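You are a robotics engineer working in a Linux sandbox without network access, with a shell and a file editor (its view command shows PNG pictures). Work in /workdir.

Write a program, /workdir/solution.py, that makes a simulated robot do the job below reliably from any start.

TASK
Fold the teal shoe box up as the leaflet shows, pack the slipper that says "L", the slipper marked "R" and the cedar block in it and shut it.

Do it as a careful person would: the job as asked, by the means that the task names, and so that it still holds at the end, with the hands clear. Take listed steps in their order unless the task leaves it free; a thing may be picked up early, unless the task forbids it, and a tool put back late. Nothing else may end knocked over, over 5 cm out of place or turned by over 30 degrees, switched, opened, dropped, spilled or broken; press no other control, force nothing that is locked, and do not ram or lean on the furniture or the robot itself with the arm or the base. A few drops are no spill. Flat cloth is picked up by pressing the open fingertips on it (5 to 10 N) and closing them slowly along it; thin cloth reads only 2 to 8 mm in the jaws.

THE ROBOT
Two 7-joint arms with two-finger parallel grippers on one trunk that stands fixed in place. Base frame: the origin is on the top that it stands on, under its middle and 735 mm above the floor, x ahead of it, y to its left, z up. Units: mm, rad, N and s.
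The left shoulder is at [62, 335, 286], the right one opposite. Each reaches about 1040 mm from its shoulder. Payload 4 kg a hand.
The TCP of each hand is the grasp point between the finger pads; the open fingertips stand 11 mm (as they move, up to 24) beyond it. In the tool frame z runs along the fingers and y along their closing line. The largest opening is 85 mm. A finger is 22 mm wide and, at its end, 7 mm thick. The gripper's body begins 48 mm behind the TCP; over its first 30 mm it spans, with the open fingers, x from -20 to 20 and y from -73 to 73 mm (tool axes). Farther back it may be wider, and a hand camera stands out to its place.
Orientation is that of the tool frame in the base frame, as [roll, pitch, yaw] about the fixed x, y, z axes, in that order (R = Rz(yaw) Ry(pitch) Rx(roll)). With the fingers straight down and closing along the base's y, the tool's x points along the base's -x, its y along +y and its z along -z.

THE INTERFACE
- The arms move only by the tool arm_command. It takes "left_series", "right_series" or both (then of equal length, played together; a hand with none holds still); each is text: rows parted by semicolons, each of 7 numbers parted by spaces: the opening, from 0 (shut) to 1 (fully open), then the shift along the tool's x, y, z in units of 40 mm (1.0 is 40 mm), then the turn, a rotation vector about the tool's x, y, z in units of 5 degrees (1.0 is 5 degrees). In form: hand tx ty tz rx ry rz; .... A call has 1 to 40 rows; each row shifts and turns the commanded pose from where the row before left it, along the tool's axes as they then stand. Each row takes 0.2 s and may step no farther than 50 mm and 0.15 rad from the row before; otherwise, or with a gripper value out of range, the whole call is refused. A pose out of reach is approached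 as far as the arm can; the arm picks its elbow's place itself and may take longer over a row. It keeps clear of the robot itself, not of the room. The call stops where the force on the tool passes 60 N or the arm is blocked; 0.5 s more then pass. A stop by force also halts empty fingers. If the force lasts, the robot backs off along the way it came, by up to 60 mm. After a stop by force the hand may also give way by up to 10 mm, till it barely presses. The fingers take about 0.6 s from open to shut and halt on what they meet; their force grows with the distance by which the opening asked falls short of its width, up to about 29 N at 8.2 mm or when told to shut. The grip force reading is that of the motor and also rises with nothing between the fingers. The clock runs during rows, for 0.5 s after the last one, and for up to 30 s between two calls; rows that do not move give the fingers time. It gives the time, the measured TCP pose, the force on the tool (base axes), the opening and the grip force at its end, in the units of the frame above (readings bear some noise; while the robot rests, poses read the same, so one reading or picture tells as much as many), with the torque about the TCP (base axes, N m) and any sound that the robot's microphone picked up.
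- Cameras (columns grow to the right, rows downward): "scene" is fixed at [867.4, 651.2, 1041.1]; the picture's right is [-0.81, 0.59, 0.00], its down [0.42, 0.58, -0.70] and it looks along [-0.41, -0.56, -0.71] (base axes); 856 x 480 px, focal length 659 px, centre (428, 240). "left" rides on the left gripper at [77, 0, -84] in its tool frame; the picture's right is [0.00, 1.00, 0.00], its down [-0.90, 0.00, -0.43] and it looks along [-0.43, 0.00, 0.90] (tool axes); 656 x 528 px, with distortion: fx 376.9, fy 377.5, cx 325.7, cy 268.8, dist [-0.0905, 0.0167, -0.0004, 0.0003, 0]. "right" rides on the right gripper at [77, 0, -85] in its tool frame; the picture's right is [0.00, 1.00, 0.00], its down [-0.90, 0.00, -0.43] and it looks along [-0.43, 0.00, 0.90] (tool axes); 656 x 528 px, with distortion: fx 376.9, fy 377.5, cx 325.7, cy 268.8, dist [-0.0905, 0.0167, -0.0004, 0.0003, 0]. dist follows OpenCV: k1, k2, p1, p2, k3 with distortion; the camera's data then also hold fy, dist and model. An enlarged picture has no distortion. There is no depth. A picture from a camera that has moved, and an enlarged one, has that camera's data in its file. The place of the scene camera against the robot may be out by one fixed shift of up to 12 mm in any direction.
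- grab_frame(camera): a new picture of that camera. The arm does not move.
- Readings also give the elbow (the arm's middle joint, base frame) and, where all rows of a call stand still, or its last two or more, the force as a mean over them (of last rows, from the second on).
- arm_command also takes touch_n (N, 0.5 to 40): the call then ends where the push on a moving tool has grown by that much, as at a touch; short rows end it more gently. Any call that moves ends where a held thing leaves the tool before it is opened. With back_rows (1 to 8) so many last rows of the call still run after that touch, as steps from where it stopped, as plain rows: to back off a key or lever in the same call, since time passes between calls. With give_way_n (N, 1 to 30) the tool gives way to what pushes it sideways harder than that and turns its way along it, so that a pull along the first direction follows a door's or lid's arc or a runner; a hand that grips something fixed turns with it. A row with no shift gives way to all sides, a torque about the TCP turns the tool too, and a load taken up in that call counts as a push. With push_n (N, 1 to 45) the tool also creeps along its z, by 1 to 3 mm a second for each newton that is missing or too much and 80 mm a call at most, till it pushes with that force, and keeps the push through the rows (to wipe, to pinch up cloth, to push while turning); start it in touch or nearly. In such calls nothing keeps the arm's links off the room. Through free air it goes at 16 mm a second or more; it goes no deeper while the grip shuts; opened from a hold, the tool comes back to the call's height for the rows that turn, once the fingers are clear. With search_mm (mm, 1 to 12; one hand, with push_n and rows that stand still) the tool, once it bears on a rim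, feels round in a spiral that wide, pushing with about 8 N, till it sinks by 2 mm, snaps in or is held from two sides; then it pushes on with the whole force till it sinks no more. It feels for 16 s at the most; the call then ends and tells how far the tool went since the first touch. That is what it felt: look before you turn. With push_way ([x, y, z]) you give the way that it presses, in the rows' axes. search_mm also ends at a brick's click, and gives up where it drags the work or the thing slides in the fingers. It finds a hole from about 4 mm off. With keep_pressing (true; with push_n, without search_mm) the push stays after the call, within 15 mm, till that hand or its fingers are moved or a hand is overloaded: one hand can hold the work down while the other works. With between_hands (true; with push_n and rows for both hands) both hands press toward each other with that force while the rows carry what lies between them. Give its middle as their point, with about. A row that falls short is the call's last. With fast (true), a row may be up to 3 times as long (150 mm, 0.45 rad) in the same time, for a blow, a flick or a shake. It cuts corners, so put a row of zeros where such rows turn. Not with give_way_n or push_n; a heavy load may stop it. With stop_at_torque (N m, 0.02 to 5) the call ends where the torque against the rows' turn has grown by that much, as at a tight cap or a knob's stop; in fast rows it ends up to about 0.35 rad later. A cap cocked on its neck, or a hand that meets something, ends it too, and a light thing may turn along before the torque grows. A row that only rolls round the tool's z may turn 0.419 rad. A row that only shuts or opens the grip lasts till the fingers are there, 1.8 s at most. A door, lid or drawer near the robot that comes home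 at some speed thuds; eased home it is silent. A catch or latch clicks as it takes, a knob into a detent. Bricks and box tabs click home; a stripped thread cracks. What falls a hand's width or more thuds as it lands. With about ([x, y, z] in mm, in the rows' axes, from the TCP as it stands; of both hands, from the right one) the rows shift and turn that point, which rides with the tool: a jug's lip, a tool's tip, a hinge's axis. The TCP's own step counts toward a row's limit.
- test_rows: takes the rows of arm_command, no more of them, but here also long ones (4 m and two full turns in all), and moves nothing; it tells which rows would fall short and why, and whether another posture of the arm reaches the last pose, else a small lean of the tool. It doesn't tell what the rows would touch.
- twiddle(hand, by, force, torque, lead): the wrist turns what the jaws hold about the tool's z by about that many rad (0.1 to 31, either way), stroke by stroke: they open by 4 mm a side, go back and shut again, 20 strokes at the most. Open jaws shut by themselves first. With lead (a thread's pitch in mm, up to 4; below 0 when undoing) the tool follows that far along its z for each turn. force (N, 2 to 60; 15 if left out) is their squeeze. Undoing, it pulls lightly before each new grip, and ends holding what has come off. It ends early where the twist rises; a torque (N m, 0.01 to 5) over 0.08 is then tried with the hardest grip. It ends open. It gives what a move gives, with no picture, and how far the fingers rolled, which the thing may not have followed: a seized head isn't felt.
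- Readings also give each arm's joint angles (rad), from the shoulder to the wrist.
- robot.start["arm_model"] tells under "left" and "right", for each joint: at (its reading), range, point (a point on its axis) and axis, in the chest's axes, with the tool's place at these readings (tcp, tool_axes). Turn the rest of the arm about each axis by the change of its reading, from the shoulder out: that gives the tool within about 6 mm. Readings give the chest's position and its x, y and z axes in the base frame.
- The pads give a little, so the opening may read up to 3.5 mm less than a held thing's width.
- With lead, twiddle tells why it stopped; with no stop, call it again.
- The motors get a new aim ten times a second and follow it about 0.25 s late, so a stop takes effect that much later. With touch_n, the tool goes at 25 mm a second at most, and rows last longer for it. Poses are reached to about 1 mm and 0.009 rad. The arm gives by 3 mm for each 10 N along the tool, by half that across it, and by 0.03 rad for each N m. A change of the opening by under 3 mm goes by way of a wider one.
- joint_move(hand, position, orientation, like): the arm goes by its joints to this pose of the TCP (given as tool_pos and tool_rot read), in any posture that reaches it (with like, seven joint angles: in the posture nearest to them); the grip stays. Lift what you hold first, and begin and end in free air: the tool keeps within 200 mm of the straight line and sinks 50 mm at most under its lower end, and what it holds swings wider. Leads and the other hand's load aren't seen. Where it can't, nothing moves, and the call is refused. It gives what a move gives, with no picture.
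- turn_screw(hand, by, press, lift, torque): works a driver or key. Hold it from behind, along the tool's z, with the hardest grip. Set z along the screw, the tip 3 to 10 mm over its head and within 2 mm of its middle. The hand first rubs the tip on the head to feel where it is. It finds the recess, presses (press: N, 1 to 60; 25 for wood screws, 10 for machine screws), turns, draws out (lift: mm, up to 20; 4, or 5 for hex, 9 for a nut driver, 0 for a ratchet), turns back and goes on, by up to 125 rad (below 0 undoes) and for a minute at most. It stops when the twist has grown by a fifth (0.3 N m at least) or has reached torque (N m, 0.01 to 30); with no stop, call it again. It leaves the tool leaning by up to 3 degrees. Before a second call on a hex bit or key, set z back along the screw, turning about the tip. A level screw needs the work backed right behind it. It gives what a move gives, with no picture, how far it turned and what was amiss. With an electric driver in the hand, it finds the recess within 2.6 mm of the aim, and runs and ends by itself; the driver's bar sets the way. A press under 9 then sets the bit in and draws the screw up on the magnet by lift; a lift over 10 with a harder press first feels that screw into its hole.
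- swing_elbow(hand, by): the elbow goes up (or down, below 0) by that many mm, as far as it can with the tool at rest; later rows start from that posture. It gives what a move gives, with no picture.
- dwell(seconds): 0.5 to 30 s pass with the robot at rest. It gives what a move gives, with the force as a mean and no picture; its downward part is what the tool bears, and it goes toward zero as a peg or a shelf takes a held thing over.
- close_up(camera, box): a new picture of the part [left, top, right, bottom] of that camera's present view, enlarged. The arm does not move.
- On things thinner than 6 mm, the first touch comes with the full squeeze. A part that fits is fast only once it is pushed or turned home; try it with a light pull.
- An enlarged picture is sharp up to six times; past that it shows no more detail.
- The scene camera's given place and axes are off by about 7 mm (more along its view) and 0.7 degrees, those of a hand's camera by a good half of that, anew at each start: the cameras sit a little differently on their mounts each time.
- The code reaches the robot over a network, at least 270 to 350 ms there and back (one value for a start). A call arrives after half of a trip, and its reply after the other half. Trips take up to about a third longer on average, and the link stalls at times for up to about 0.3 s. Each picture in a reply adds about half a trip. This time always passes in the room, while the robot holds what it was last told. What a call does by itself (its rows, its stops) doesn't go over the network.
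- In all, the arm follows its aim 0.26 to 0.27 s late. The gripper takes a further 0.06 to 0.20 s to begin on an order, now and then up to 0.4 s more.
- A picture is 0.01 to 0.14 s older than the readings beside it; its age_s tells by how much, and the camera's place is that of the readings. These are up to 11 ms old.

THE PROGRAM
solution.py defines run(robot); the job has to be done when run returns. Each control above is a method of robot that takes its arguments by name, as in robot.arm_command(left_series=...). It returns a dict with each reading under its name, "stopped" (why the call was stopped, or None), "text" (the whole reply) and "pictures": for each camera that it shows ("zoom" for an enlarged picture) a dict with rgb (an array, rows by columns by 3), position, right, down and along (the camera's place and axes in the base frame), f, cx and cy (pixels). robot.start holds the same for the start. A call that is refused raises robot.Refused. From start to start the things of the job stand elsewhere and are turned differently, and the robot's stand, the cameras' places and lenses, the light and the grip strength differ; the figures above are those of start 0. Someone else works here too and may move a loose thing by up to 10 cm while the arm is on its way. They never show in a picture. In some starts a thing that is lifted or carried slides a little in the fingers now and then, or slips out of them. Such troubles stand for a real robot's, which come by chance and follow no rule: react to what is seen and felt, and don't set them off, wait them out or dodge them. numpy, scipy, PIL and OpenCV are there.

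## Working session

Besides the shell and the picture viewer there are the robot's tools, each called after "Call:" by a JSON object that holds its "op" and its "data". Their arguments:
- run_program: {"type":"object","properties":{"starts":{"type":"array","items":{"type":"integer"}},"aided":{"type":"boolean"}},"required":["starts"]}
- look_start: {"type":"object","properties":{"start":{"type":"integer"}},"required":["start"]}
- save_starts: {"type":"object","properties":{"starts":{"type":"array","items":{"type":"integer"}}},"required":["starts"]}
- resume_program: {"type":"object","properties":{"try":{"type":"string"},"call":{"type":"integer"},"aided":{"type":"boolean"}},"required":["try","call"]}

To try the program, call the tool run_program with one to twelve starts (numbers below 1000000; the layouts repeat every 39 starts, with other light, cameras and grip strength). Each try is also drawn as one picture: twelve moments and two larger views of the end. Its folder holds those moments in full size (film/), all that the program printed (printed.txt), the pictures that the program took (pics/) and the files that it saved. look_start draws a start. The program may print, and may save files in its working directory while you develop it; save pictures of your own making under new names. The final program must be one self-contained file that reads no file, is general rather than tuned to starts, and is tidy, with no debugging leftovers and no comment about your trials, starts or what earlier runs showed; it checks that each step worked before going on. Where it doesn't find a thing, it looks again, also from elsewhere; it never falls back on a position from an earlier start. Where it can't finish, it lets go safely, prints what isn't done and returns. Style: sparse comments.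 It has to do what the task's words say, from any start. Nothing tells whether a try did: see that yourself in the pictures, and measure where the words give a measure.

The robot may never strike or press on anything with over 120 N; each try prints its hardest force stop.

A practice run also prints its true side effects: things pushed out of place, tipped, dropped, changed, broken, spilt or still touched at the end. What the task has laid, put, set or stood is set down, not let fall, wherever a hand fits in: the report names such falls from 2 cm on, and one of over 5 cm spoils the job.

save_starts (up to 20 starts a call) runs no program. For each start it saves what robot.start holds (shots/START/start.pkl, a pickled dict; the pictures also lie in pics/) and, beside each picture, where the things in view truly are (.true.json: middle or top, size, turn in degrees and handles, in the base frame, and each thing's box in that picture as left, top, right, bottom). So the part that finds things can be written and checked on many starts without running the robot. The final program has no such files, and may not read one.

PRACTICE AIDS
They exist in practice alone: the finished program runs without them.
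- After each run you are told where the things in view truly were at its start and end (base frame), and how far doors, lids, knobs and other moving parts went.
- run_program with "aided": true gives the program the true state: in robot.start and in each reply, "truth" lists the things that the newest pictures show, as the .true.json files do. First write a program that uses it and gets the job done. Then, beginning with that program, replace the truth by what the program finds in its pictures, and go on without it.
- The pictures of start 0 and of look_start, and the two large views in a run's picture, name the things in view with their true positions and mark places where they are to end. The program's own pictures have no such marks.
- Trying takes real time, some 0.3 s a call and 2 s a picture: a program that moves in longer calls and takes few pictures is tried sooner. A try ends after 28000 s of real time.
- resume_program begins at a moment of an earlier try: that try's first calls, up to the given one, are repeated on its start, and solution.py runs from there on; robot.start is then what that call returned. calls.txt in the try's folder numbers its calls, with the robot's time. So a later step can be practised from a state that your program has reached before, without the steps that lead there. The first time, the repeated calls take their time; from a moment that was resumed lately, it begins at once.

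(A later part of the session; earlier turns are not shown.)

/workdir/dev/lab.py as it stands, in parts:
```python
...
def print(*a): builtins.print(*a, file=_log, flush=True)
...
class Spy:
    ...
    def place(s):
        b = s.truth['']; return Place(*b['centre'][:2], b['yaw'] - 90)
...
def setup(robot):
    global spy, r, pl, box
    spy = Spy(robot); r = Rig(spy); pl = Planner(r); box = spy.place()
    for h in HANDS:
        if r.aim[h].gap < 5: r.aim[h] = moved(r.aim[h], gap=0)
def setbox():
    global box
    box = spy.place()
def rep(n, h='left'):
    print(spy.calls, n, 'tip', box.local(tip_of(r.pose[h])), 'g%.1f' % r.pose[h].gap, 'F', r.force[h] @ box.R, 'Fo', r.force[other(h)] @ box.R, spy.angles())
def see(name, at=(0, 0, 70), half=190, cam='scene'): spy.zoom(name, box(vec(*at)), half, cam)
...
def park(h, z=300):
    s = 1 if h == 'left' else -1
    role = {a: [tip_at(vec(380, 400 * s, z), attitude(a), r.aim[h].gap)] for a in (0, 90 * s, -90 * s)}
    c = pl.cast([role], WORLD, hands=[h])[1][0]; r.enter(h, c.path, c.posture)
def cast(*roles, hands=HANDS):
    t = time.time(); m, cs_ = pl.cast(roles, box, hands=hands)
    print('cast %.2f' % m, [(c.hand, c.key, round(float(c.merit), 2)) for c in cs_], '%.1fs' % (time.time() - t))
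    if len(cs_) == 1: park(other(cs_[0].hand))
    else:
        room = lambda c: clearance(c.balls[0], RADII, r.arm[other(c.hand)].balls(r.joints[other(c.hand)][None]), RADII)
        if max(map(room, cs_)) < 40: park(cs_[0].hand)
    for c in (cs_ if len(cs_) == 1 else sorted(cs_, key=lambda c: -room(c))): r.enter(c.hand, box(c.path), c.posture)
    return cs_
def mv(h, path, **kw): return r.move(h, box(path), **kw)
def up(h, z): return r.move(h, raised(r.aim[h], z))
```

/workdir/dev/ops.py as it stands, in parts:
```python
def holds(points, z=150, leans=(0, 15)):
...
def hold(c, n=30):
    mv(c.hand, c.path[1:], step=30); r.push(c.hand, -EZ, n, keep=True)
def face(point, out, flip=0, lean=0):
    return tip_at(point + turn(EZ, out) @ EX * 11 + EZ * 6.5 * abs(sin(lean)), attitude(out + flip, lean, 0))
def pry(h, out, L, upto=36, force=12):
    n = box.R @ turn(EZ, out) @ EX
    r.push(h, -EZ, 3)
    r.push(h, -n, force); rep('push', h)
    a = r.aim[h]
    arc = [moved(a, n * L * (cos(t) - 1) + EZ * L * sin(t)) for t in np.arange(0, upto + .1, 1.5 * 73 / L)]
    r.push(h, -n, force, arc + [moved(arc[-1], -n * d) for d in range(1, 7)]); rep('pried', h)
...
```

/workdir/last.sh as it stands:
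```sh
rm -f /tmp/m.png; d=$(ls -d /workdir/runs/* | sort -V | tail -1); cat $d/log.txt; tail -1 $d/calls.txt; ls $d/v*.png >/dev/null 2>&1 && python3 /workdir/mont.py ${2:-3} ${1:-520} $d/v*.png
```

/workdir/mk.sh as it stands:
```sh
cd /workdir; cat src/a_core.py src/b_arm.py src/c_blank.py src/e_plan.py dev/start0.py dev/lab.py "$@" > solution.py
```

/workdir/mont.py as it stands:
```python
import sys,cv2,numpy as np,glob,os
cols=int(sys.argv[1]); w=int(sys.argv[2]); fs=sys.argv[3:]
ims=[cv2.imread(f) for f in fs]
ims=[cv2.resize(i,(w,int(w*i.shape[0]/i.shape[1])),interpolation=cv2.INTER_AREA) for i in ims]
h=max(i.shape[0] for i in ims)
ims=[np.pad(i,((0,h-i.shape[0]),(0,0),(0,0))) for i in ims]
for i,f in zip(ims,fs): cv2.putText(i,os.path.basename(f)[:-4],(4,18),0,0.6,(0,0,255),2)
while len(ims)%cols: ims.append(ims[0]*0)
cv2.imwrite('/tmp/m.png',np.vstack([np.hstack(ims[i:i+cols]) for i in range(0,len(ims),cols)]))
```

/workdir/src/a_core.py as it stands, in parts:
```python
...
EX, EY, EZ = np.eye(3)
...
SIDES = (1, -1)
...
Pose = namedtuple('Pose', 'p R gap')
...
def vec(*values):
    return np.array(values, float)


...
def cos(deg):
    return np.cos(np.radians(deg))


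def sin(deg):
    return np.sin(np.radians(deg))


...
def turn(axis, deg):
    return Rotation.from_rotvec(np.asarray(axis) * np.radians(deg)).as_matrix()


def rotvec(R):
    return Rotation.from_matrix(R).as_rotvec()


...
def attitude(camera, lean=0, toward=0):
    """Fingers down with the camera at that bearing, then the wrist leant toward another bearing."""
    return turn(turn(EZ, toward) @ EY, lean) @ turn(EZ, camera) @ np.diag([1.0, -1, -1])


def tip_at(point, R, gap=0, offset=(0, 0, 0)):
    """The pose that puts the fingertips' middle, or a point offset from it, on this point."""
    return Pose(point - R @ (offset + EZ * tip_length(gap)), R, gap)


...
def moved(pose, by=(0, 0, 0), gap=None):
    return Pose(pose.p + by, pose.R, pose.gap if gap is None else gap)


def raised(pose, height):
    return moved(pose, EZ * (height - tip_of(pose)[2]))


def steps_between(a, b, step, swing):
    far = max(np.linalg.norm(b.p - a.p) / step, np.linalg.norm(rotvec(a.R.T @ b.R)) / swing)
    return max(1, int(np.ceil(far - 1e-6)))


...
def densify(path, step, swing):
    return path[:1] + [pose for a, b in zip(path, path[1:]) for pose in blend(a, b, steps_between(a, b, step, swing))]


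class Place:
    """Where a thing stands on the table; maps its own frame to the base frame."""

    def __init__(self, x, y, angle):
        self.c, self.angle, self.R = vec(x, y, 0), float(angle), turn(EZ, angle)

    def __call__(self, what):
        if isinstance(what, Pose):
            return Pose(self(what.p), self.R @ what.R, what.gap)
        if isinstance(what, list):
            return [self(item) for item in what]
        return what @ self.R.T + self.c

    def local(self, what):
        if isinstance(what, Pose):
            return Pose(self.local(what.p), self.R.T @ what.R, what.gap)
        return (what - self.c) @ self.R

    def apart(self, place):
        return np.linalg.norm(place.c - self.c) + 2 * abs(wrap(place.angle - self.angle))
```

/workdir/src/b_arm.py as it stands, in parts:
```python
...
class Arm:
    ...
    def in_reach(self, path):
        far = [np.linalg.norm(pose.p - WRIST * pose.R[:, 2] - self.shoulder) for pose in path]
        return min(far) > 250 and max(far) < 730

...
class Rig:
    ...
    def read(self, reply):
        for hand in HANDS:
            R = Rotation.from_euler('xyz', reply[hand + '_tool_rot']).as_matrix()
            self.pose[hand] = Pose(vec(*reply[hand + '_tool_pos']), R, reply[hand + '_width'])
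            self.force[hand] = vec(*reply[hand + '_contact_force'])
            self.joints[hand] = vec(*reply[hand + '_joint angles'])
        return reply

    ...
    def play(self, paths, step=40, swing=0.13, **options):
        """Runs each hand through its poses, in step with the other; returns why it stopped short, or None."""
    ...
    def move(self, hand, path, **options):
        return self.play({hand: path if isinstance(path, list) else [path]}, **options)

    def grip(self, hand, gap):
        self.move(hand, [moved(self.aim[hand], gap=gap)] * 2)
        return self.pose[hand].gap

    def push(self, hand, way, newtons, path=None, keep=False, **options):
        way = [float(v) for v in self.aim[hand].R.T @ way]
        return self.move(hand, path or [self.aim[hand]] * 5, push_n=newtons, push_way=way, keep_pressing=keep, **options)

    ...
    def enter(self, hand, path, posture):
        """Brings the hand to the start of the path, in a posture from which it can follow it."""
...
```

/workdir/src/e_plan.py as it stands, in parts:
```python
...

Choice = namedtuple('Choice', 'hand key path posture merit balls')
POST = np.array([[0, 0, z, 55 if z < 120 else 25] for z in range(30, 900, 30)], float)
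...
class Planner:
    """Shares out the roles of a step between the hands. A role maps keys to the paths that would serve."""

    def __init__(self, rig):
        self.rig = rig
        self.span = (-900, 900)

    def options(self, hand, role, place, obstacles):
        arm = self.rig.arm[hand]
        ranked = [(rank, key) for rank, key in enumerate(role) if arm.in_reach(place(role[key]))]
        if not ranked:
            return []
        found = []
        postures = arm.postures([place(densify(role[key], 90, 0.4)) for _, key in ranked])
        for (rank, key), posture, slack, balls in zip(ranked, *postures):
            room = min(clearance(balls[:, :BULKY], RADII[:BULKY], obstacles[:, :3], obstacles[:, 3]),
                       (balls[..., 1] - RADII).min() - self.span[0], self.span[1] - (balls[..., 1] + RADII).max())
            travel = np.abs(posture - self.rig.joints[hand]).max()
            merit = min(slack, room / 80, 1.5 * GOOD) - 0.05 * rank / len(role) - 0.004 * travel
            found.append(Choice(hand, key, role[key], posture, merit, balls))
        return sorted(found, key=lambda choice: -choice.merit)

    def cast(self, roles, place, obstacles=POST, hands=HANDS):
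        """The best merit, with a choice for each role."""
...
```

```bash
cd /workdir && sh last.sh
```

```text
cast 0.29 [('left', (-10, -5), 0.3), ('right', 10, 0.26)] 0.1s
6 pinch tip [-114.3  105.7   35.3] g2.7 F [ 0.  -0.1  0.5] Fo [ 0.8 -0.  -0.1] box [361, -93, 2] a-12 t0 fw=73 lbe=87 lfe=89 liw=5 low=13 lwt=75 rbe=90 rfe=86 riw=71 rlw=1 row=15
7 swung tip [-86.1 104.5  52.2] g2.7 F [-0.7  0.4 -0.1] Fo [-0.3  0.3 -0.3] box [365, -95, 2] a-12 t0 bw=32 fw=72 l=-35
11 pinch tip [ -82.9 -104.8   50.1] g2.9 F [ 0.9 -1.3 -0.5] Fo [-0.4  0.4  0.3] box [364, -95, 2] a-12 t0 lbe=90 rwt=11
14 swung tip [ -54.3 -105.8   50.2] g3.4 F [-4.   0.9  8.7] Fo [-0.5 -0.   0.1] box [365, -95, 2] a-11 t1 bw=64 rbe=88
17 pinch tip [-45.3 103.7  43.9] g2.5 F [ 0.4  0.6 -1.2] Fo [-2.7  0.7  9.1] box [365, -95, 2] a-11 t0 lfe=88 rbe=91
20 swung tip [-29.3 105.2  30.2] g2.5 F [-0.7  0.8  1.5] Fo [ 0.5  0.3 -0.5] box [366, -95, 2] a-12 t0 bw=86 lbe=88 rbe=90
22 held tip [-29.  105.2  29.5] g2.5 F [ 0.2  2.8 16.3] Fo [ 0.  -0.1 -0.6] box [366, -95, 2] a-12 t0 bw=87
0.11395463653318512
24 0 tip [   4.4 -148.6   29.8] g85.2 F [-0.8  0.7  0.1] Fo [-0.3  3.1 14.3] box [366, -95, 2] a-12 t0 fw=71 liw=6 low=3 lwt=87 l=-27
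26 1 tip [   9.6 -113.7   69.9] g85.5 F [  5.6 -24.4  17.3] Fo [-3.3 15.  15.4] box [368, -83, 2] a-10 t0 bw=89 lfe=106 liw=3 low=38 lwt=114 rbe=94
28 2 tip [  4.7 -75.9  84.4] g86.1 F [ 0.5 -1.   0. ] Fo [-1.8  5.4 12. ] box [368, -90, 2] a-10 t0 bw=88 lbe=89 lfe=102 low=86 lwt=70 rbe=93
30 3 tip [  5.7 -84.2  78.4] g62.9 F [0.1 0.4 2.5] Fo [-2.5  5.1 16.1] box [369, -90, 2] a-10 t0 bw=89 lfe=100 liw=6 low=84 lwt=67
31 4 tip [  5.9 -72.4  68.1] g67.5 F [-7.  11.4 33.8] Fo [-2.   5.2 15.6] box [369, -90, 2] a-10 t0 lbe=110 lfe=106 liw=80 low=91 lwt=13
33 5 tip [  7.4 -85.9  48.3] g59.5 F [ 0.1 -0.5 13. ] Fo [ 1.1  2.  15.8] box [370, -94, 2] a-10 t0 lbe=90 lfe=102 liw=83 low=89 lwt=12 rbe=92
35 6 tip [  7.7 -96.5  50.9] g56.5 F [0.2 7.9 9. ] Fo [ 1.6  0.5 15.5] box [370, -94, 2] a-10 t0 lbe=89 lfe=89 liw=92 low=82 lwt=7
37 squeezed tip [  7.6 -97.7  50.6] g56.5 F [-0.2  5.7  8.5] Fo [ 0.8 -0.1 15.2] box [370, -94, 2] a-10 t0 lfe=88 liw=93 low=81
122 285.6 s close_up
```

View /tmp/m.png

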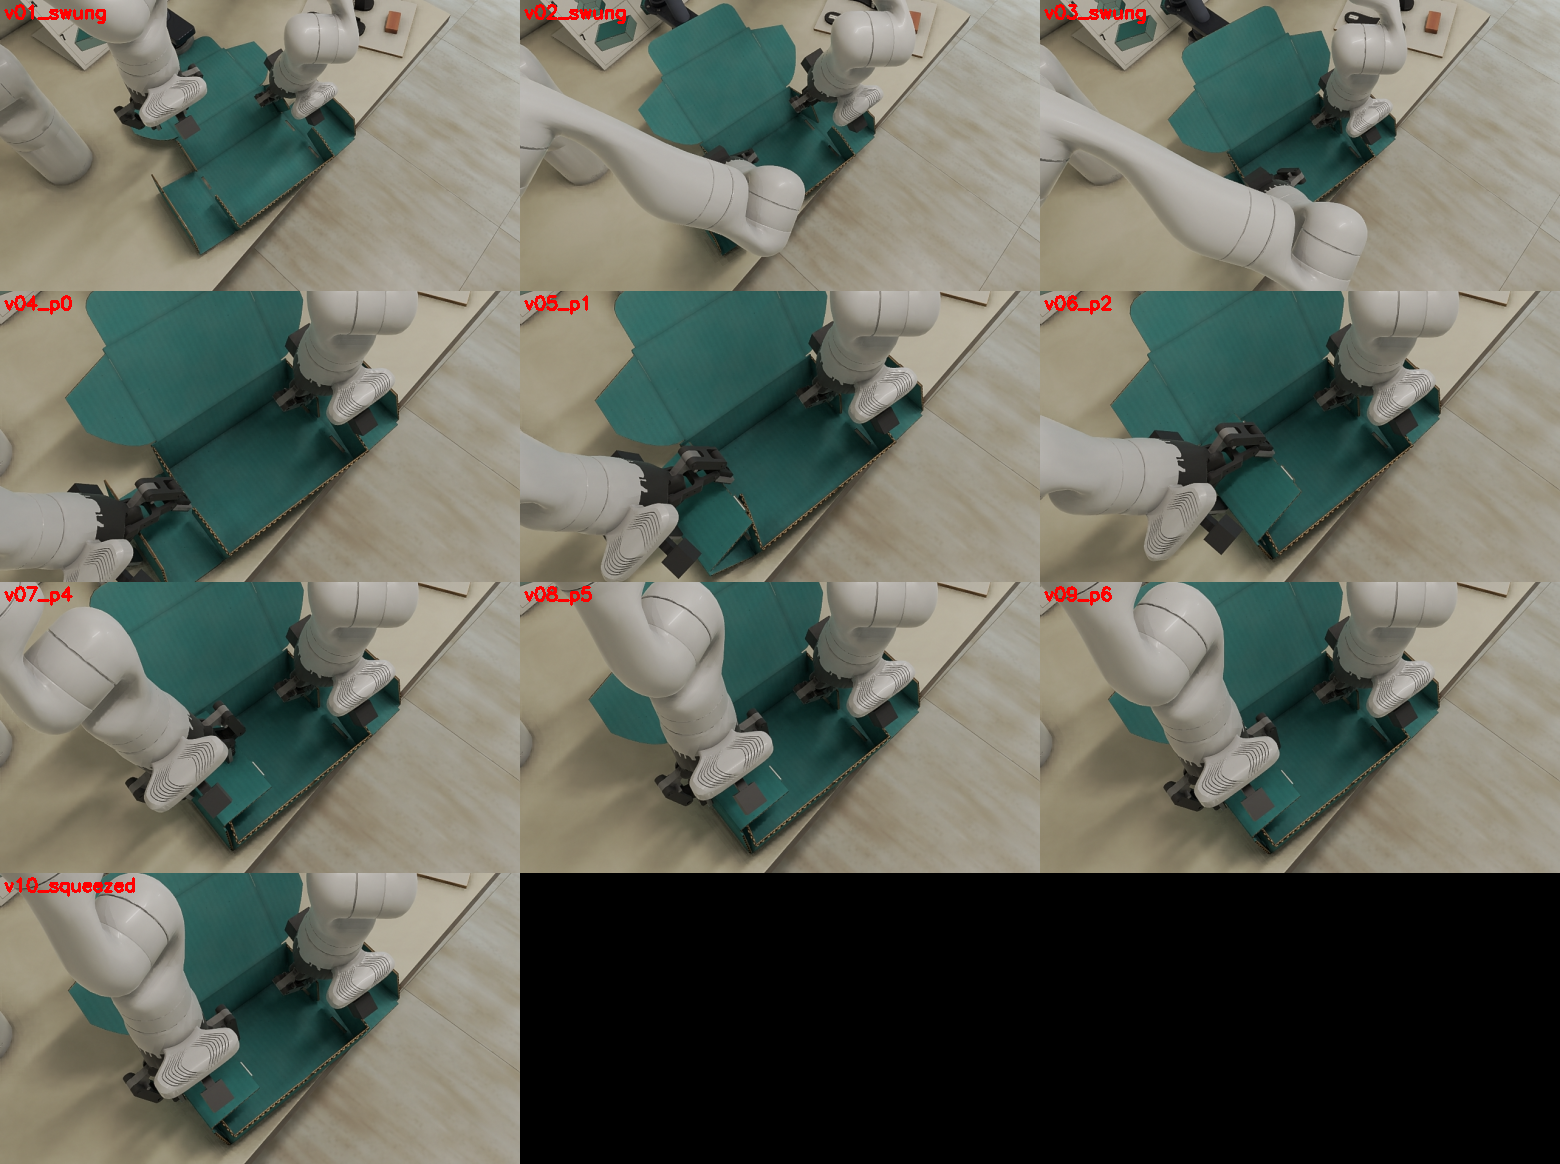

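```bash
cd /workdir
cat >> dev/ops.py <<'E'
def front_wall(top=172):
    def on(a, y, flip): return face(vec(74 + 52 * cos(a) + 1.5 * sin(a), y, 1.5 + 52 * sin(a) - 1.5 * cos(a)), 0, flip)
    best = []
    for s in SIDES:
        role = {f: [face(vec(154, -30 * s, 150), 0, f), face(vec(154, -30 * s, 6), 0, f), on(70, -30 * s, f), on(90, 45 * s, f)] + [on(a, 45 * s, f) for a in (110, 130, 145, 155, 165, top, 150, 120, 95, 70)] + [face(vec(100, 45 * s, 150), 0, f)] for f in (0, 180)}
        roles = [role, holds([(-55, -60 * s)])]
        best.append((pl.cast(roles, box)[0], s, roles))
    w, o = cast(*max(best)[2]); hold(o); h = w.hand
    mv(h, w.path[1], step=30); pry(h, 0, 73)
    mv(h, w.path[2:6], step=10); rep('over', h)
    for i in range(6, 10): mv(h, w.path[i], step=6); rep('over', h)
    see('over')
    mv(h, w.path[10:], step=20); up(o.hand, 150); rep('front', h); setbox(); see('rest')
E
cat > dev/e9.py <<'E'
def run(robot):
    setup(robot); front_wall()
E
sh mk.sh dev/ops.py dev/e9.py; cat dev/e6.py dev/e7.py
```

```text
def run(robot):
    setup(robot); park('right'); park('left')
    front_wall(-1); see('front')
    if r.truth['front wall']['now'] < 60: return
    park('left'); grip_front('right', -45, 1); shift('right', 400, -110, -15); let_go('right')
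    lift_ear(1)
    back_wall(1)
def run(robot):
    setup(robot); h='right'; n=EX; L=73
    p0 = r.cp[h].copy(); a0=0
    for a in (1,2,3,5,7,9,12,15,18,21,24,28,32,36,40):
        d=B @ (n * L * (cs(a)[0] - cs(a0)[0]) + EZ * L * (cs(a)[1]-cs(a0)[1])); a0=a
        mv(h, [(r.cp[h]+d,)], push_n=10, push_way=[-1, 0, 0], keep_pressing=True); rep(a, h)
```

Call:
{"op": "run_program", "data": {"starts": [14], "aided": true}}

```text
start 14: the program ran to its end; ended at 48 s after 19 calls; force stops 1, the hardest at 60 N; side effects: none; picture: runs/025_start14/film.png
truly, at the start (base frame, mm): teal shoe box middle [280.0, -57.0, 2.0], turned 103.0 degrees; slipper middle [218.0, 381.0, 25.0], turned 21.0 degrees; teal shoe box inside top [276.0, -58.0, 3.0], turned 103.0 degrees; slipper middle [250.0, 293.0, 25.0], turned 18.0 degrees; cedar block middle [361.0, 383.0, 17.0], turned -66.0 degrees; teal shoe box right front ear middle [356.0, 103.0, 2.0], turned to -0.0 degrees (shut 90.0, open 0.0); teal shoe box front wall middle [388.0, -32.0, 2.0], turned to 0.0 degrees (shut 90.0, open 0.0); teal shoe box right outer wall middle [248.0, 84.0, 2.0], turned to 0.0 degrees (shut 90.0, open 0.0); teal shoe box right wall top middle [239.0, 123.0, 2.0], turned to 0.0 degrees (shut 90.0, open 0.0); teal shoe box right inner wall middle [230.0, 162.0, 2.0], turned to 0.0 degrees (shut 90.0, open 0.0); teal shoe box left front ear middle [418.0, -168.0, 2.0], turned to -0.0 degrees (shut 90.0, open 0.0); teal shoe box right back ear middle [143.0, 54.0, 2.0], turned to 0.0 degrees (shut 90.0, open 0.0); teal shoe box back wall middle [172.0, -82.0, 2.0], turned to -0.0 degrees (shut 90.0, open 0.0); teal shoe box left outer wall middle [313.0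, -198.0, 2.0], turned to 0.0 degrees (shut 90.0, open 0.0); teal shoe box left wall top middle [322.0, -237.0, 2.0], turned to 0.0 degrees (shut 90.0, open 0.0); teal shoe box left back ear middle [205.0, -217.0, 2.0], turned to 0.0 degrees (shut 90.0, open 0.0)
truly, at the end (base frame, mm): teal shoe box middle [273.0, -58.0, 2.0], turned 103.0 degrees; slipper middle [218.0, 381.0, 25.0], turned 21.0 degrees; teal shoe box inside top [269.0, -59.0, 3.0], turned 103.0 degrees; slipper middle [250.0, 293.0, 25.0], turned 18.0 degrees; cedar block middle [361.0, 383.0, 17.0], turned -66.0 degrees; teal shoe box front wall middle [379.0, -34.0, 12.0], turned to 17.1 degrees (shut 90.0, open 0.0); teal shoe box left front ear middle [409.0, -170.0, 12.0], turned to -0.0 degrees (shut 90.0, open 0.0); teal shoe box back wall middle [165.0, -82.0, 2.0], turned to 0.0 degrees (shut 90.0, open 0.0); teal shoe box right back ear middle [137.0, 54.0, 2.0], turned to 0.1 degrees (shut 90.0, open 0.0); teal shoe box right outer wall middle [242.0, 84.0, 2.0], turned to 0.1 degrees (shut 90.0, open 0.0); teal shoe box right wall top middle [233.0, 123.0, 2.0], turned to -0.0 degrees (shut 90.0, open 0.0); teal shoe box left outer wall middle [305.0, -199.0, 2.0], turned to 0.1 degrees (shut 90.0, open 0.0); teal shoe box right front ear middle [348.0, 101.0, 12.0], turned to -0.0 degrees (shut 90.0, open 0.0); teal shoe box lid middle [59.0, -106.0, 2.0], turned to -0.0 degrees (shut 90.0, open 0.0); teal shoe box right inner wall middle [225.0, 161.0, 2.0], turned to -0.0 degrees (shut 90.0, open 0.0); teal shoe box left wall top middle [314.0, -238.0, 2.0], turned to -0.1 degrees (shut 90.0, open 0.0)
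truly, parts that move: teal shoe box right front ear turns from 90 (shut) to 0 (open) degrees: -0 at the start, -0 to -0 on the way, -0 at the end; teal shoe box front wall turns from 90 (shut) to 0 (open) degrees: 0 at the start, 0 to 17.1 on the way, 17.1 at the end; teal shoe box right outer wall turns from 90 (shut) to 0 (open) degrees: 0 at the start, 0 to 1.4 on the way, 0.1 at the end; teal shoe box right wall top turns from 90 (shut) to 0 (open) degrees: 0 at the start, 0 to 0 on the way, -0 at the end; teal shoe box right inner wall turns from 90 (shut) to 0 (open) degrees: 0 at the start, 0 to 0 on the way, -0 at the end; teal shoe box left front ear turns from 90 (shut) to 0 (open) degrees: -0 at the start, -0 to -0 on the way, -0 at the end; teal shoe box right back ear turns from 90 (shut) to 0 (open) degrees: 0 at the start, 0 to 0.1 on the way, 0.1 at the end; teal shoe box back wall turns from 90 (shut) to 0 (open) degrees: -0 at the start, -0 to 6.4 on the way, 0 at the end
```

```bash
cd /workdir && sh last.sh 600 2
```

```text
cast 0.30 [('left', 0, 0.29), ('right', ((-55, 60), 0, -15), 0.27)] 0.1s
9 push tip [158.1  29.8  -0.1] g0.1 F [11.1 -0.5  0. ] Fo [-1.9 -4.2 30.1] box [280, -57, 2] a13 t0 
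10 pried tip [151.5  29.8  43.3] g0.1 F [14.7 -0.5  0.9] Fo [-3.2 -5.1 31.1] box [279, -57, 10] a13 t6 bw=6 fw=16 row=1
   >> 11 arm_command ['stopped in row 5 (right hand): the force on the tool passed its limit at 60 N (the readings are from after the stop); the commanded pose is now the measured one']
11 over tip [132.8  28.9  52.4] g0.1 F [-0.6  0.8  0.4] Fo [ 0.  -0.4  1.6] box [273, -58, 2] a13 t0 bw=0 fw=17 row=0
12 over tip [ 43.5 -44.7  33.2] g0.1 F [ 0.1 -0.6 -1. ] Fo [-0.2 -0.1  1.7] box [273, -58, 2] a13 t0 
13 over tip [ 38.9 -45.   25.1] g0.1 F [-0.1  0.2  0.5] Fo [-0.1 -0.4  1.3] box [273, -58, 2] a13 t0 
14 over tip [ 36.  -44.9  16.7] g0.1 F [ 0.3 -0.1 -0.2] Fo [ 0.1 -0.3  0.4] box [273, -58, 2] a13 t0 
15 over tip [ 34.7 -44.9  10.8] g0.1 F [-1.1  0.6  0.8] Fo [ 0.  -1.2 -0.3] box [273, -58, 2] a13 t0 
18 front tip [111.7 -44.  149.8] g0.1 F [ 1.9 -0.1  0.9] Fo [ 0.8 -0.3  0.7] box [273, -58, 2] a13 t0 
19 47.4 s close_up
```

View /tmp/m.png

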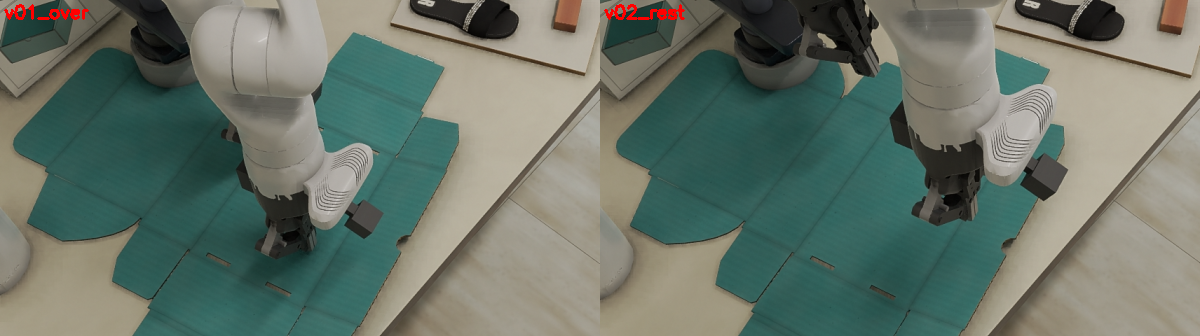

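```bash
cd /workdir && sed -i 's/holds(\[(-55, -60 \* s)\])/holds([(-30, -62 * s)])/' dev/ops.py && sh mk.sh dev/ops.py dev/e9.py
```

```text
(no output)
```

Call:
{"op": "run_program", "data": {"starts": [14], "aided": true}}

```text
start 14: the program ran to its end; ended at 47 s after 19 calls; force stops 0; side effects: none; picture: runs/026_start14/film.png
truly, at the start (base frame, mm): teal shoe box middle [280.0, -57.0, 2.0], turned 103.0 degrees; slipper middle [218.0, 381.0, 25.0], turned 21.0 degrees; teal shoe box inside top [276.0, -58.0, 3.0], turned 103.0 degrees; slipper middle [250.0, 293.0, 25.0], turned 18.0 degrees; cedar block middle [361.0, 383.0, 17.0], turned -66.0 degrees; teal shoe box right front ear middle [356.0, 103.0, 2.0], turned to -0.0 degrees (shut 90.0, open 0.0); teal shoe box front wall middle [388.0, -32.0, 2.0], turned to 0.0 degrees (shut 90.0, open 0.0); teal shoe box right outer wall middle [248.0, 84.0, 2.0], turned to 0.0 degrees (shut 90.0, open 0.0); teal shoe box right wall top middle [239.0, 123.0, 2.0], turned to 0.0 degrees (shut 90.0, open 0.0); teal shoe box right inner wall middle [230.0, 162.0, 2.0], turned to 0.0 degrees (shut 90.0, open 0.0); teal shoe box left front ear middle [418.0, -168.0, 2.0], turned to -0.0 degrees (shut 90.0, open 0.0); teal shoe box right back ear middle [143.0, 54.0, 2.0], turned to 0.0 degrees (shut 90.0, open 0.0); teal shoe box back wall middle [172.0, -82.0, 2.0], turned to -0.0 degrees (shut 90.0, open 0.0); teal shoe box left outer wall middle [313.0, -198.0, 2.0], turned to 0.0 degrees (shut 90.0, open 0.0); teal shoe box left wall top middle [322.0, -237.0, 2.0], turned to 0.0 degrees (shut 90.0, open 0.0); teal shoe box left back ear middle [205.0, -217.0, 2.0],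 turned to 0.0 degrees (shut 90.0, open 0.0)
truly, at the end (base frame, mm): teal shoe box middle [278.0, -59.0, 2.0], turned 101.0 degrees; slipper middle [218.0, 381.0, 25.0], turned 21.0 degrees; teal shoe box inside top [274.0, -60.0, 3.0], turned 101.0 degrees; slipper middle [250.0, 293.0, 25.0], turned 18.0 degrees; cedar block middle [361.0, 383.0, 17.0], turned -66.0 degrees; teal shoe box front wall middle [351.0, -45.0, 38.0], turned to 89.2 degrees (shut 90.0, open 0.0); teal shoe box left front ear middle [397.0, -170.0, 36.0], turned to -37.7 degrees (shut 90.0, open 0.0); teal shoe box right outer wall middle [249.0, 83.0, 2.0], turned to 0.0 degrees (shut 90.0, open 0.0); teal shoe box right front ear middle [345.0, 89.0, 36.0], turned to -37.7 degrees (shut 90.0, open 0.0); teal shoe box back wall middle [169.0, -81.0, 2.0], turned to -0.0 degrees (shut 90.0, open 0.0); teal shoe box right back ear middle [143.0, 55.0, 2.0], turned to 0.0 degrees (shut 90.0, open 0.0); teal shoe box right wall top middle [241.0, 122.0, 2.0], turned to -0.0 degrees (shut 90.0, open 0.0); teal shoe box left outer wall middle [307.0, -201.0, 2.0], turned to 0.0 degrees (shut 90.0, open 0.0); teal shoe box right inner wall middle [233.0, 160.0, 2.0], turned to -0.0 degrees (shut 90.0, open 0.0); teal shoe box left wall top middle [315.0, -241.0, 2.0], turned to -0.0 degrees (shut 90.0, open 0.0); teal shoe box right lid wing middle [37.0, 19.0, 2.0], turned to 0.0 degrees (shut 90.0, open 0.0)
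truly, parts that move: teal shoe box right front ear turns from 90 (shut) to 0 (open) degrees: -0 at the start, -76.7 to -0 on the way, -37.7 at the end; teal shoe box front wall turns from 90 (shut) to 0 (open) degrees: 0 at the start, 0 to 161.1 on the way, 89.2 at the end; teal shoe box right outer wall turns from 90 (shut) to 0 (open) degrees: 0 at the start, 0 to 0 on the way, 0 at the end; teal shoe box right wall top turns from 90 (shut) to 0 (open) degrees: 0 at the start, 0 to 0 on the way, -0 at the end; teal shoe box right inner wall turns from 90 (shut) to 0 (open) degrees: 0 at the start, 0 to 0 on the way, -0 at the end; teal shoe box left front ear turns from 90 (shut) to 0 (open) degrees: -0 at the start, -76.7 to -0 on the way, -37.7 at the end; teal shoe box right back ear turns from 90 (shut) to 0 (open) degrees: 0 at the start, 0 to 0 on the way, 0 at the end; teal shoe box back wall turns from 90 (shut) to 0 (open) degrees: -0 at the start, -0 to -0 on the way, -0 at the end
```

```bash
cd /workdir && sh last.sh 600 2
```

```text
cast 0.30 [('right', 0, 0.29), ('left', ((-30, 62), 90, 15), 0.27)] 0.1s
9 push tip [158.2  29.8   0.1] g0.0 F [12.1 -0.4  0.7] Fo [-2.7  5.3 28.7] box [280, -57, 2] a13 t0 
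10 pried tip [141.7  28.6  45.7] g0.0 F [13.  -3.4  5.5] Fo [-3.3  4.4 30.1] box [280, -58, 2] a13 t0 fw=39
11 over tip [ 47.6 -44.4  43.3] g0.0 F [2.2 1.6 1.7] Fo [-3.5  2.5 28.1] box [278, -60, 2] a11 t0 fw=130
12 over tip [ 40.5 -44.5  37.5] g0.0 F [ 6.  -1.6  6.7] Fo [-3.5  4.1 28.5] box [278, -60, 2] a11 t0 fw=140 lfe=-8 rfe=-8
13 over tip [ 36.8 -44.4  32.6] g0.0 F [ 7.1  0.6 14.7] Fo [-3.5  2.9 29.1] box [278, -60, 2] a11 t0 fw=146 lfe=-22 rfe=-22
14 over tip [ 33.  -44.3  26.6] g0.0 F [ 5.7 -1.4 18.2] Fo [-3.   2.6 28.6] box [278, -60, 2] a11 t0 fw=153 lfe=-47 rfe=-47
15 over tip [ 30.  -44.2  19.5] g0.0 F [ 2.8 -2.  19.8] Fo [-4.3  1.8 28.3] box [278, -60, 2] a11 t0 fw=161 lfe=-76 rfe=-76
18 front tip [102.8 -44.9 149.2] g0.0 F [ 0.8 -0.3  0.1] Fo [ 0.5  0.5 -0.5] box [278, -59, 2] a11 t0 fw=89 lfe=-38 rfe=-38
19 47.1 s close_up
```

View /tmp/m.png

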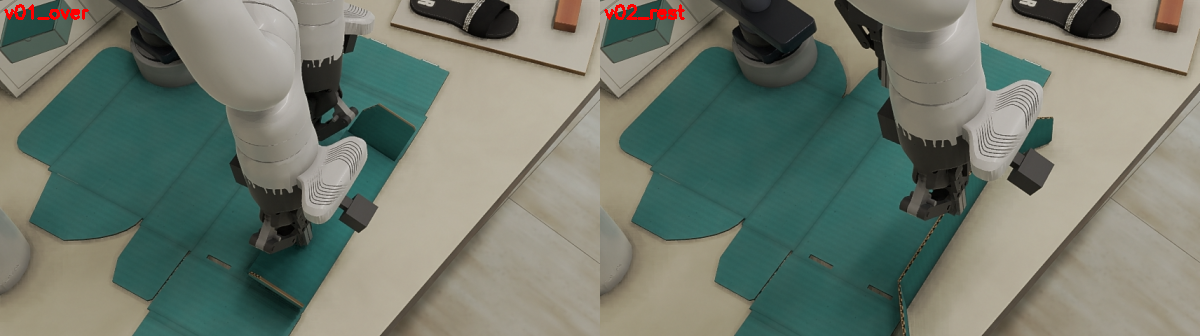

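```bash
cd /workdir
python3 - <<'E'
s=open('src/e_plan.py').read()
s=s.replace("A role maps keys to the paths that would serve.","A role maps keys to lists of strokes that would serve.")
s=s.replace("""        ranked = [(rank, key) for rank, key in enumerate(role) if arm.in_reach(place(role[key]))]""","""        paths = {key: place(sum(strokes, [])) for key, strokes in role.items()}
        ranked = [(rank, key) for rank, key in enumerate(role) if arm.in_reach(paths[key])]""")
s=s.replace("[place(densify(role[key], 90, 0.4)) for _, key in ranked]","[sketch(paths[key]) for _, key in ranked]")
s=s.replace("'hand key path posture merit balls'","'hand key strokes posture merit balls'")
open('src/e_plan.py','w').write(s)
s=open('src/a_core.py').read()
s=s.replace('''class Place:''','''def sketch(path):
    """The path in a few evenly spread poses."""
    kept = path[:1]
    for pose in densify(path, 30, 0.12):
        if steps_between(kept[-1], pose, 45, 0.2) > 1:
            kept.append(pose)
    return kept + path[-1:]


class Place:''')
s=s.replace('''    far = max(np.linalg.norm(b.p - a.p) / step, np.linalg.norm(rotvec(a.R.T @ b.R)) / swing)
''','''    angle = np.arccos(np.clip(((a.R * b.R).sum() - 1) / 2, -1, 1))
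    far = max(np.linalg.norm(b.p - a.p) / step, angle / swing)
''')
open('src/a_core.py','w').write(s)
s=open('dev/lab.py').read()
s=s.replace("role = {a: [tip_at(vec(380, 400 * s, z), attitude(a), r.aim[h].gap)]","role = {a: [[tip_at(vec(380, 400 * s, z), attitude(a), r.aim[h].gap)]]").replace("r.enter(h, c.path, c.posture)","r.enter(h, c.strokes[0], c.posture)").replace("box(c.path)","box(sum(c.strokes, []))")
s+='''def do(cs_, i, step=30, swing=0.13, **kw):
    cs_ = cs_ if isinstance(cs_, list) else [cs_]
    if r.play({c.hand: box(c.strokes[i]) for c in cs_}, step=step, swing=swing, **kw): see('stop'); raise Failed
    rep('s%d' % i, cs_[0].hand)
def solo(h, role):
    c = pl.cast([role], box, hands=[h])[1][0]; print('solo', h, c.key, '%.2f' % c.merit); r.enter(h, box(sum(c.strokes, [])), c.posture); return c
'''
open('dev/lab.py','w').write(s)
E
mv dev/ops.py dev/ops_old.py
cat > dev/ops.py <<'E'
def holds(points, z=150, leans=(0, 15)):
    role = {}
    for lean in leans:
        for p in points:
            for cam in range(0, 360, 45 if lean else 90):
                for sg in (SIDES if lean else [1]):
                    pose = tip_at(vec(*p, 9 + 11 * sin(lean)), attitude(cam, lean * sg, cam))
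                    role[p, cam, lean * sg] = [[raised(pose, z)], [pose]]
    return role
def hold(c, n=30):
    do(c, 1); r.push(c.hand, -EZ, n, keep=True)
def face(point, out, flip=0, lean=0):
    return tip_at(point + turn(EZ, out) @ EX * 11 + EZ * 6.5 * abs(sin(lean)), attitude(out + flip, lean, 0))
def pinches(ys=(45, -45), z=150, low=30):
    role = {}
    for y in ys:
        for cam in (90, -90):
            pose = Pose(vec(76, y, low + 24), attitude(cam), 50)
            role[y, cam] = [[raised(pose, z)], [pose, moved(pose, -2 * EX)]]
    return role
def shift(x, y, a):
    goal = Place(x, y, a)
    way = [Place(*(box.c + (goal.c - box.c) * t)[:2], box.angle + (a - box.angle) * t) for t in np.linspace(0.2, 1, 5)]
    role = {k: p + [[moved(box.local(w(p[1][-1])), gap=0) for w in way]] for k, p in pinches().items()}
    c, = cast(role); h = c.hand
    do(c, 1); r.grip(h, 0); do(c, 2, 20, 0.1)
    r.grip(h, 50); up(h, 150); setbox(); rep('shifted', h)
def front_ear(s, top=168, first=-80):
    role = {}
    for cam in (90 * s, 0, 180):
        def on(a, z=28):
            d = vec(-sin(a), s * cos(a), 0); n = vec(cos(a), s * sin(a), 0)
            return tip_at(vec(74, 105 * s, z) + 45 * d + n * (1.5 + 12 * (abs(cos(a)) + abs(sin(a)))), attitude(cam))
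        role[cam] = [[on(first, 150)], [on(first)], [on(a) for a in (-55, -30, 0, 30, 60, 90, 120, 145, top)], [on(a) for a in (145, 115, 80)] + [on(80, 150)]]
    w, o = cast(role, pinches([-70 * s], low=8)); h = w.hand
    do(o, 1); r.grip(o.hand, 0); r.push(o.hand, -EZ, 20, keep=True); setbox()
    do(w, 1); do(w, 2, 10); do(w, 3, 20)
    r.grip(o.hand, 50); up(o.hand, 150); rep('ear', h); setbox()
def lift_arc(crease, L, angles, lap, bite=3):
    return [(crease + L * cos(a) - bite * cos(a) + 1.5 * sin(a), L * sin(a) - lap) for a in angles]
def double_lift(crease, L, bite=3):
    edge = crease + L
    first = [(edge + 9, -0.3), (edge - bite, -0.3)] + [(crease + L * cos(a) - bite + 1.5 * sin(a), L * sin(a) - 0.5) for a in (8, 16, 24, 32, 38)]
    back = [(edge + 4, 30), (edge + 4, 1)]
    second = [(edge - bite - 1, 1)] + [(crease + L * cos(a) - bite + 1.5 * sin(a), L * sin(a) - 11) for a in (18, 26, 34, 42)]
    return first, back, second
def back_ears(top=165):
    roles = []
    for s in SIDES:
        role = {}
        for lean in (0, 12, 22):
            at = lambda y, z: face(vec(-104, s * y, z), 90 * s, 0, lean)
            on = lambda a: at(105 + 46 * cos(a) + 1.5 * sin(a), 1.5 + 46 * sin(a) - 1.5 * cos(a))
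            role[lean] = [[at(184, 150)], [at(184, 5)]] + [[at(*p) for p in part] for part in double_lift(105, 70)] + [[on(a) for a in (68, 90, 115, 135, 150, top, 172)], [on(a) for a in (150, 120, 85)] + [at(125, 150)]]
        roles.append(role)
    cs_ = cast(*roles)
    for i, st in enumerate((30, 3, 15, 5, 7, 25), 1): do(cs_, i, st)
    setbox()
def side_crease():
    parts = [[(269, 150)], [(269, 5)], [(269, -2), (257, -2)], lift_arc(186, 74, (0, 8, 16, 24, 32, 40, 48), 1.5), [(255, 40), (264, 15), (264, 0)], [(256, 0)] + lift_arc(185, 75, range(20, 91, 10), 11),
             lift_arc(184, 56, (110, 130, 145, 158), 0), [(160, 50), (205, 50), (205, 5)], [(197, -2)], lift_arc(108, 80, (0, 8, 16, 24, 32, 38), 1, 5), [(190, 35), (205, 40), (205, 170)]]
    cs_ = cast(*[{0: [[face(vec(0, s * y, z), 90 * s) for y, z in part] for part in parts]} for s in SIDES])
    for i, st in enumerate((30, 4, 3, 15, 6, 10, 15, 4, 3, 15), 1): do(cs_, i, st)
    setbox()
def swung(pose, pivot, axis, deg):
    R = turn(axis, deg); return Pose(pivot + R @ (pose.p - pivot), R @ pose.R, pose.gap)
BACK = vec(-74, 0, 1.5)
def ear_swing(s, a0, a1, lean, cam=0, h=42, rr=48, z=190):
    g = Pose(vec(-74 - h * cos(a0) + rr * sin(a0), 105 * s, 1.5 + h * sin(a0) + rr * cos(a0)), attitude(cam, lean, 0), 40)
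    g = moved(g, -g.R[:, 2] * 10)
    return [[raised(g, z)], [g], [swung(moved(g, gap=0), BACK, EY, a) for a in np.linspace(0, a1 - a0, 6)]]
def back_roles(s):
    return [{(k, l): ear_swing(s, 0, 35, k) + ear_swing(s, 65, 91, l) for l in (-5, 3, 10) for k in (-10, 0, 10, 20)}, {l: ear_swing(-s, 32, 66, l) for l in (-10, 0, 10)}]
def back_up(s):
    a, b = cast(*back_roles(s))
    prev = None
    for c, i in ((a, 0), (b, 0), (a, 3)):
        mv(c.hand, c.strokes[i] + c.strokes[i + 1], step=30); r.grip(c.hand, 0)
        if prev: r.grip(prev, 40); r.move(prev, moved(r.aim[prev], -r.aim[prev].R[:, 2] * 70 + EZ * 30))
        do(c, i + 2, 30, 0.06); prev = c.hand; setbox()
    r.push(prev, -EZ, 15, keep=True); rep('held', prev); setbox()
    return b.hand
def roll_role(s, x=5):
    role = {}
    for fw in (0, 10):
        def at(y, z, tilt, gap):
            R = turn(EY, fw) @ attitude(0, tilt, 90 * s); out = np.sign(R[1, 1] * s)
            return tip_at(vec(x, s * y, z), R, gap, (0, out * (gap / 2 if gap else -6.5), 0))
        role[fw] = [[at(215, 170, 35, 0)], [at(205, 14, 35, 0)], [at(y, z, 35, 0) for y, z in [(183, 12)] + lift_arc(108, 76, range(20, 91, 10), 8)],
            [at(y, z, 35, 0) for y, z in ((150, 55), (175, 50), (200, 100))], [at(200, 100, 30, 85)] * 3 + [at(168, 44, 30, 85)],
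            [at(y, z, 32, 85) for y, z in lift_arc(108, 68, range(40, 91, 10), 5)],
            [at(110, 63, 35, g) for g in (85, 77, 70, 62, 56)],
            [at(110, 54, 25, 54), at(110, 45, 12, 50)], [at(110, 40, 5, 44), at(110, 36, 0, 36)],
            [at(110, 35, 0, g) for g in (30, 24, 18, 12)]]
    return role
def roll(h, s, shots=(2, 4, 5, 7, 8, 9)):
    c = solo(h, roll_role(s))
    for i, st in enumerate((30, 6, 20, 20, 6, 3, 4, 3, 3), 1):
        do(c, i, st, 0.06)
        if i in shots: see('p%d' % i)
    r.grip(h, 0); rep('squeezed', h); see('squeezed')
E
cat > dev/e9.py <<'E'
def run(robot):
    setup(robot); shift(360, -90, 0); back_ears(); front_ear(1); front_ear(-1); side_crease(); h = back_up(1); roll(h, -1)
E
sh mk.sh dev/ops.py dev/e9.py
```

```text
(no output)
```

Call:
{"op": "resume_program", "data": {"try": "026_start14", "call": 18, "aided": true}}

```text
start 14: the program ran to its end; ended at 259 s after 86 calls; force stops 0; side effects: sandal box left front ear is still touched; sandal box right back ear is still touched; sandal box left back ear is still touched; picture: runs/027_start14/film.png
truly, at the start (base frame, mm): teal shoe box middle [280.0, -57.0, 2.0], turned 103.0 degrees; slipper middle [218.0, 381.0, 25.0], turned 21.0 degrees; teal shoe box inside top [276.0, -58.0, 3.0], turned 103.0 degrees; slipper middle [250.0, 293.0, 25.0], turned 18.0 degrees; cedar block middle [361.0, 383.0, 17.0], turned -66.0 degrees; teal shoe box right front ear middle [356.0, 103.0, 2.0], turned to -0.0 degrees (shut 90.0, open 0.0); teal shoe box front wall middle [388.0, -32.0, 2.0], turned to 0.0 degrees (shut 90.0, open 0.0); teal shoe box right outer wall middle [248.0, 84.0, 2.0], turned to 0.0 degrees (shut 90.0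, open 0.0); teal shoe box right wall top middle [239.0, 123.0, 2.0], turned to 0.0 degrees (shut 90.0, open 0.0); teal shoe box right inner wall middle [230.0, 162.0, 2.0], turned to 0.0 degrees (shut 90.0, open 0.0); teal shoe box left front ear middle [418.0, -168.0, 2.0], turned to -0.0 degrees (shut 90.0, open 0.0); teal shoe box right back ear middle [143.0, 54.0, 2.0], turned to 0.0 degrees (shut 90.0, open 0.0); teal shoe box back wall middle [172.0, -82.0, 2.0], turned to -0.0 degrees (shut 90.0, open 0.0); teal shoe box left outer wall middle [313.0, -198.0, 2.0], turned to 0.0 degrees (shut 90.0, open 0.0); teal shoe box left wall top middle [322.0, -237.0, 2.0], turned to 0.0 degrees (shut 90.0, open 0.0); teal shoe box left back ear middle [205.0, -217.0, 2.0], turned to 0.0 degrees (shut 90.0, open 0.0)
truly, at the end (base frame, mm): teal shoe box middle [357.0, -89.0, 2.0], turned 93.0 degrees; slipper middle [218.0, 381.0, 25.0], turned 21.0 degrees; teal shoe box inside top [353.0, -89.0, 3.0], turned 93.0 degrees; slipper middle [250.0, 293.0, 25.0], turned 18.0 degrees; cedar block middle [361.0, 383.0, 17.0], turned -66.0 degrees; teal shoe box right back ear middle [311.0, 13.0, 36.0], turned to 90.6 degrees (shut 90.0, open 0.0); teal shoe box left front ear middle [404.0, -191.0, 38.0], turned to 89.8 degrees (shut 90.0, open 0.0); teal shoe box left back ear middle [323.0, -196.0, 36.0], turned to 89.9 degrees (shut 90.0, open 0.0); teal shoe box right front ear middle [391.0, 20.0, 38.0], turned to 86.2 degrees (shut 90.0, open 0.0); teal shoe box right outer wall middle [348.0, 56.0, 2.0], turned to 0.2 degrees (shut 90.0, open 0.0); teal shoe box left outer wall middle [365.0, -234.0, 2.0], turned to -0.0 degrees (shut 90.0, open 0.0); teal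 shoe box right inner wall middle [345.0, 101.0, 44.0], turned to 4.4 degrees (shut 90.0, open 0.0); teal shoe box right wall top middle [346.0, 93.0, 5.0], turned to 73.8 degrees (shut 90.0, open 0.0); teal shoe box left wall top middle [368.0, -272.0, 5.0], turned to 57.6 degrees (shut 90.0, open 0.0); teal shoe box left inner wall middle [369.0, -292.0, 38.0], turned to 2.2 degrees (shut 90.0, open 0.0); teal shoe box back wall middle [283.0, -93.0, 38.0], turned to 91.0 degrees (shut 90.0, open 0.0)
truly, parts that move: teal shoe box right front ear turns from 90 (shut) to 0 (open) degrees: -0 at the start, -76.7 to 167.1 on the way, 86.2 at the end; teal shoe box front wall turns from 90 (shut) to 0 (open) degrees: 0 at the start, 0 to 161.1 on the way, 89.5 at the end; teal shoe box right outer wall turns from 90 (shut) to 0 (open) degrees: 0 at the start, 0 to 6.5 on the way, 0.2 at the end; teal shoe box right wall top turns from 90 (shut) to 0 (open) degrees: 0 at the start, 0 to 146.4 on the way, 73.8 at the end; teal shoe box right inner wall turns from 90 (shut) to 0 (open) degrees: 0 at the start, 0 to 16.2 on the way, 4.4 at the end; teal shoe box left front ear turns from 90 (shut) to 0 (open) degrees: -0 at the start, -76.7 to 167.2 on the way, 89.8 at the end; teal shoe box right back ear turns from 90 (shut) to 0 (open) degrees: 0 at the start, 0 to 170.6 on the way, 90.6 at the end; teal shoe box back wall turns from 90 (shut) to 0 (open) degrees: -0 at the start, -0.3 to 91 on the way, 91 at the end
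```

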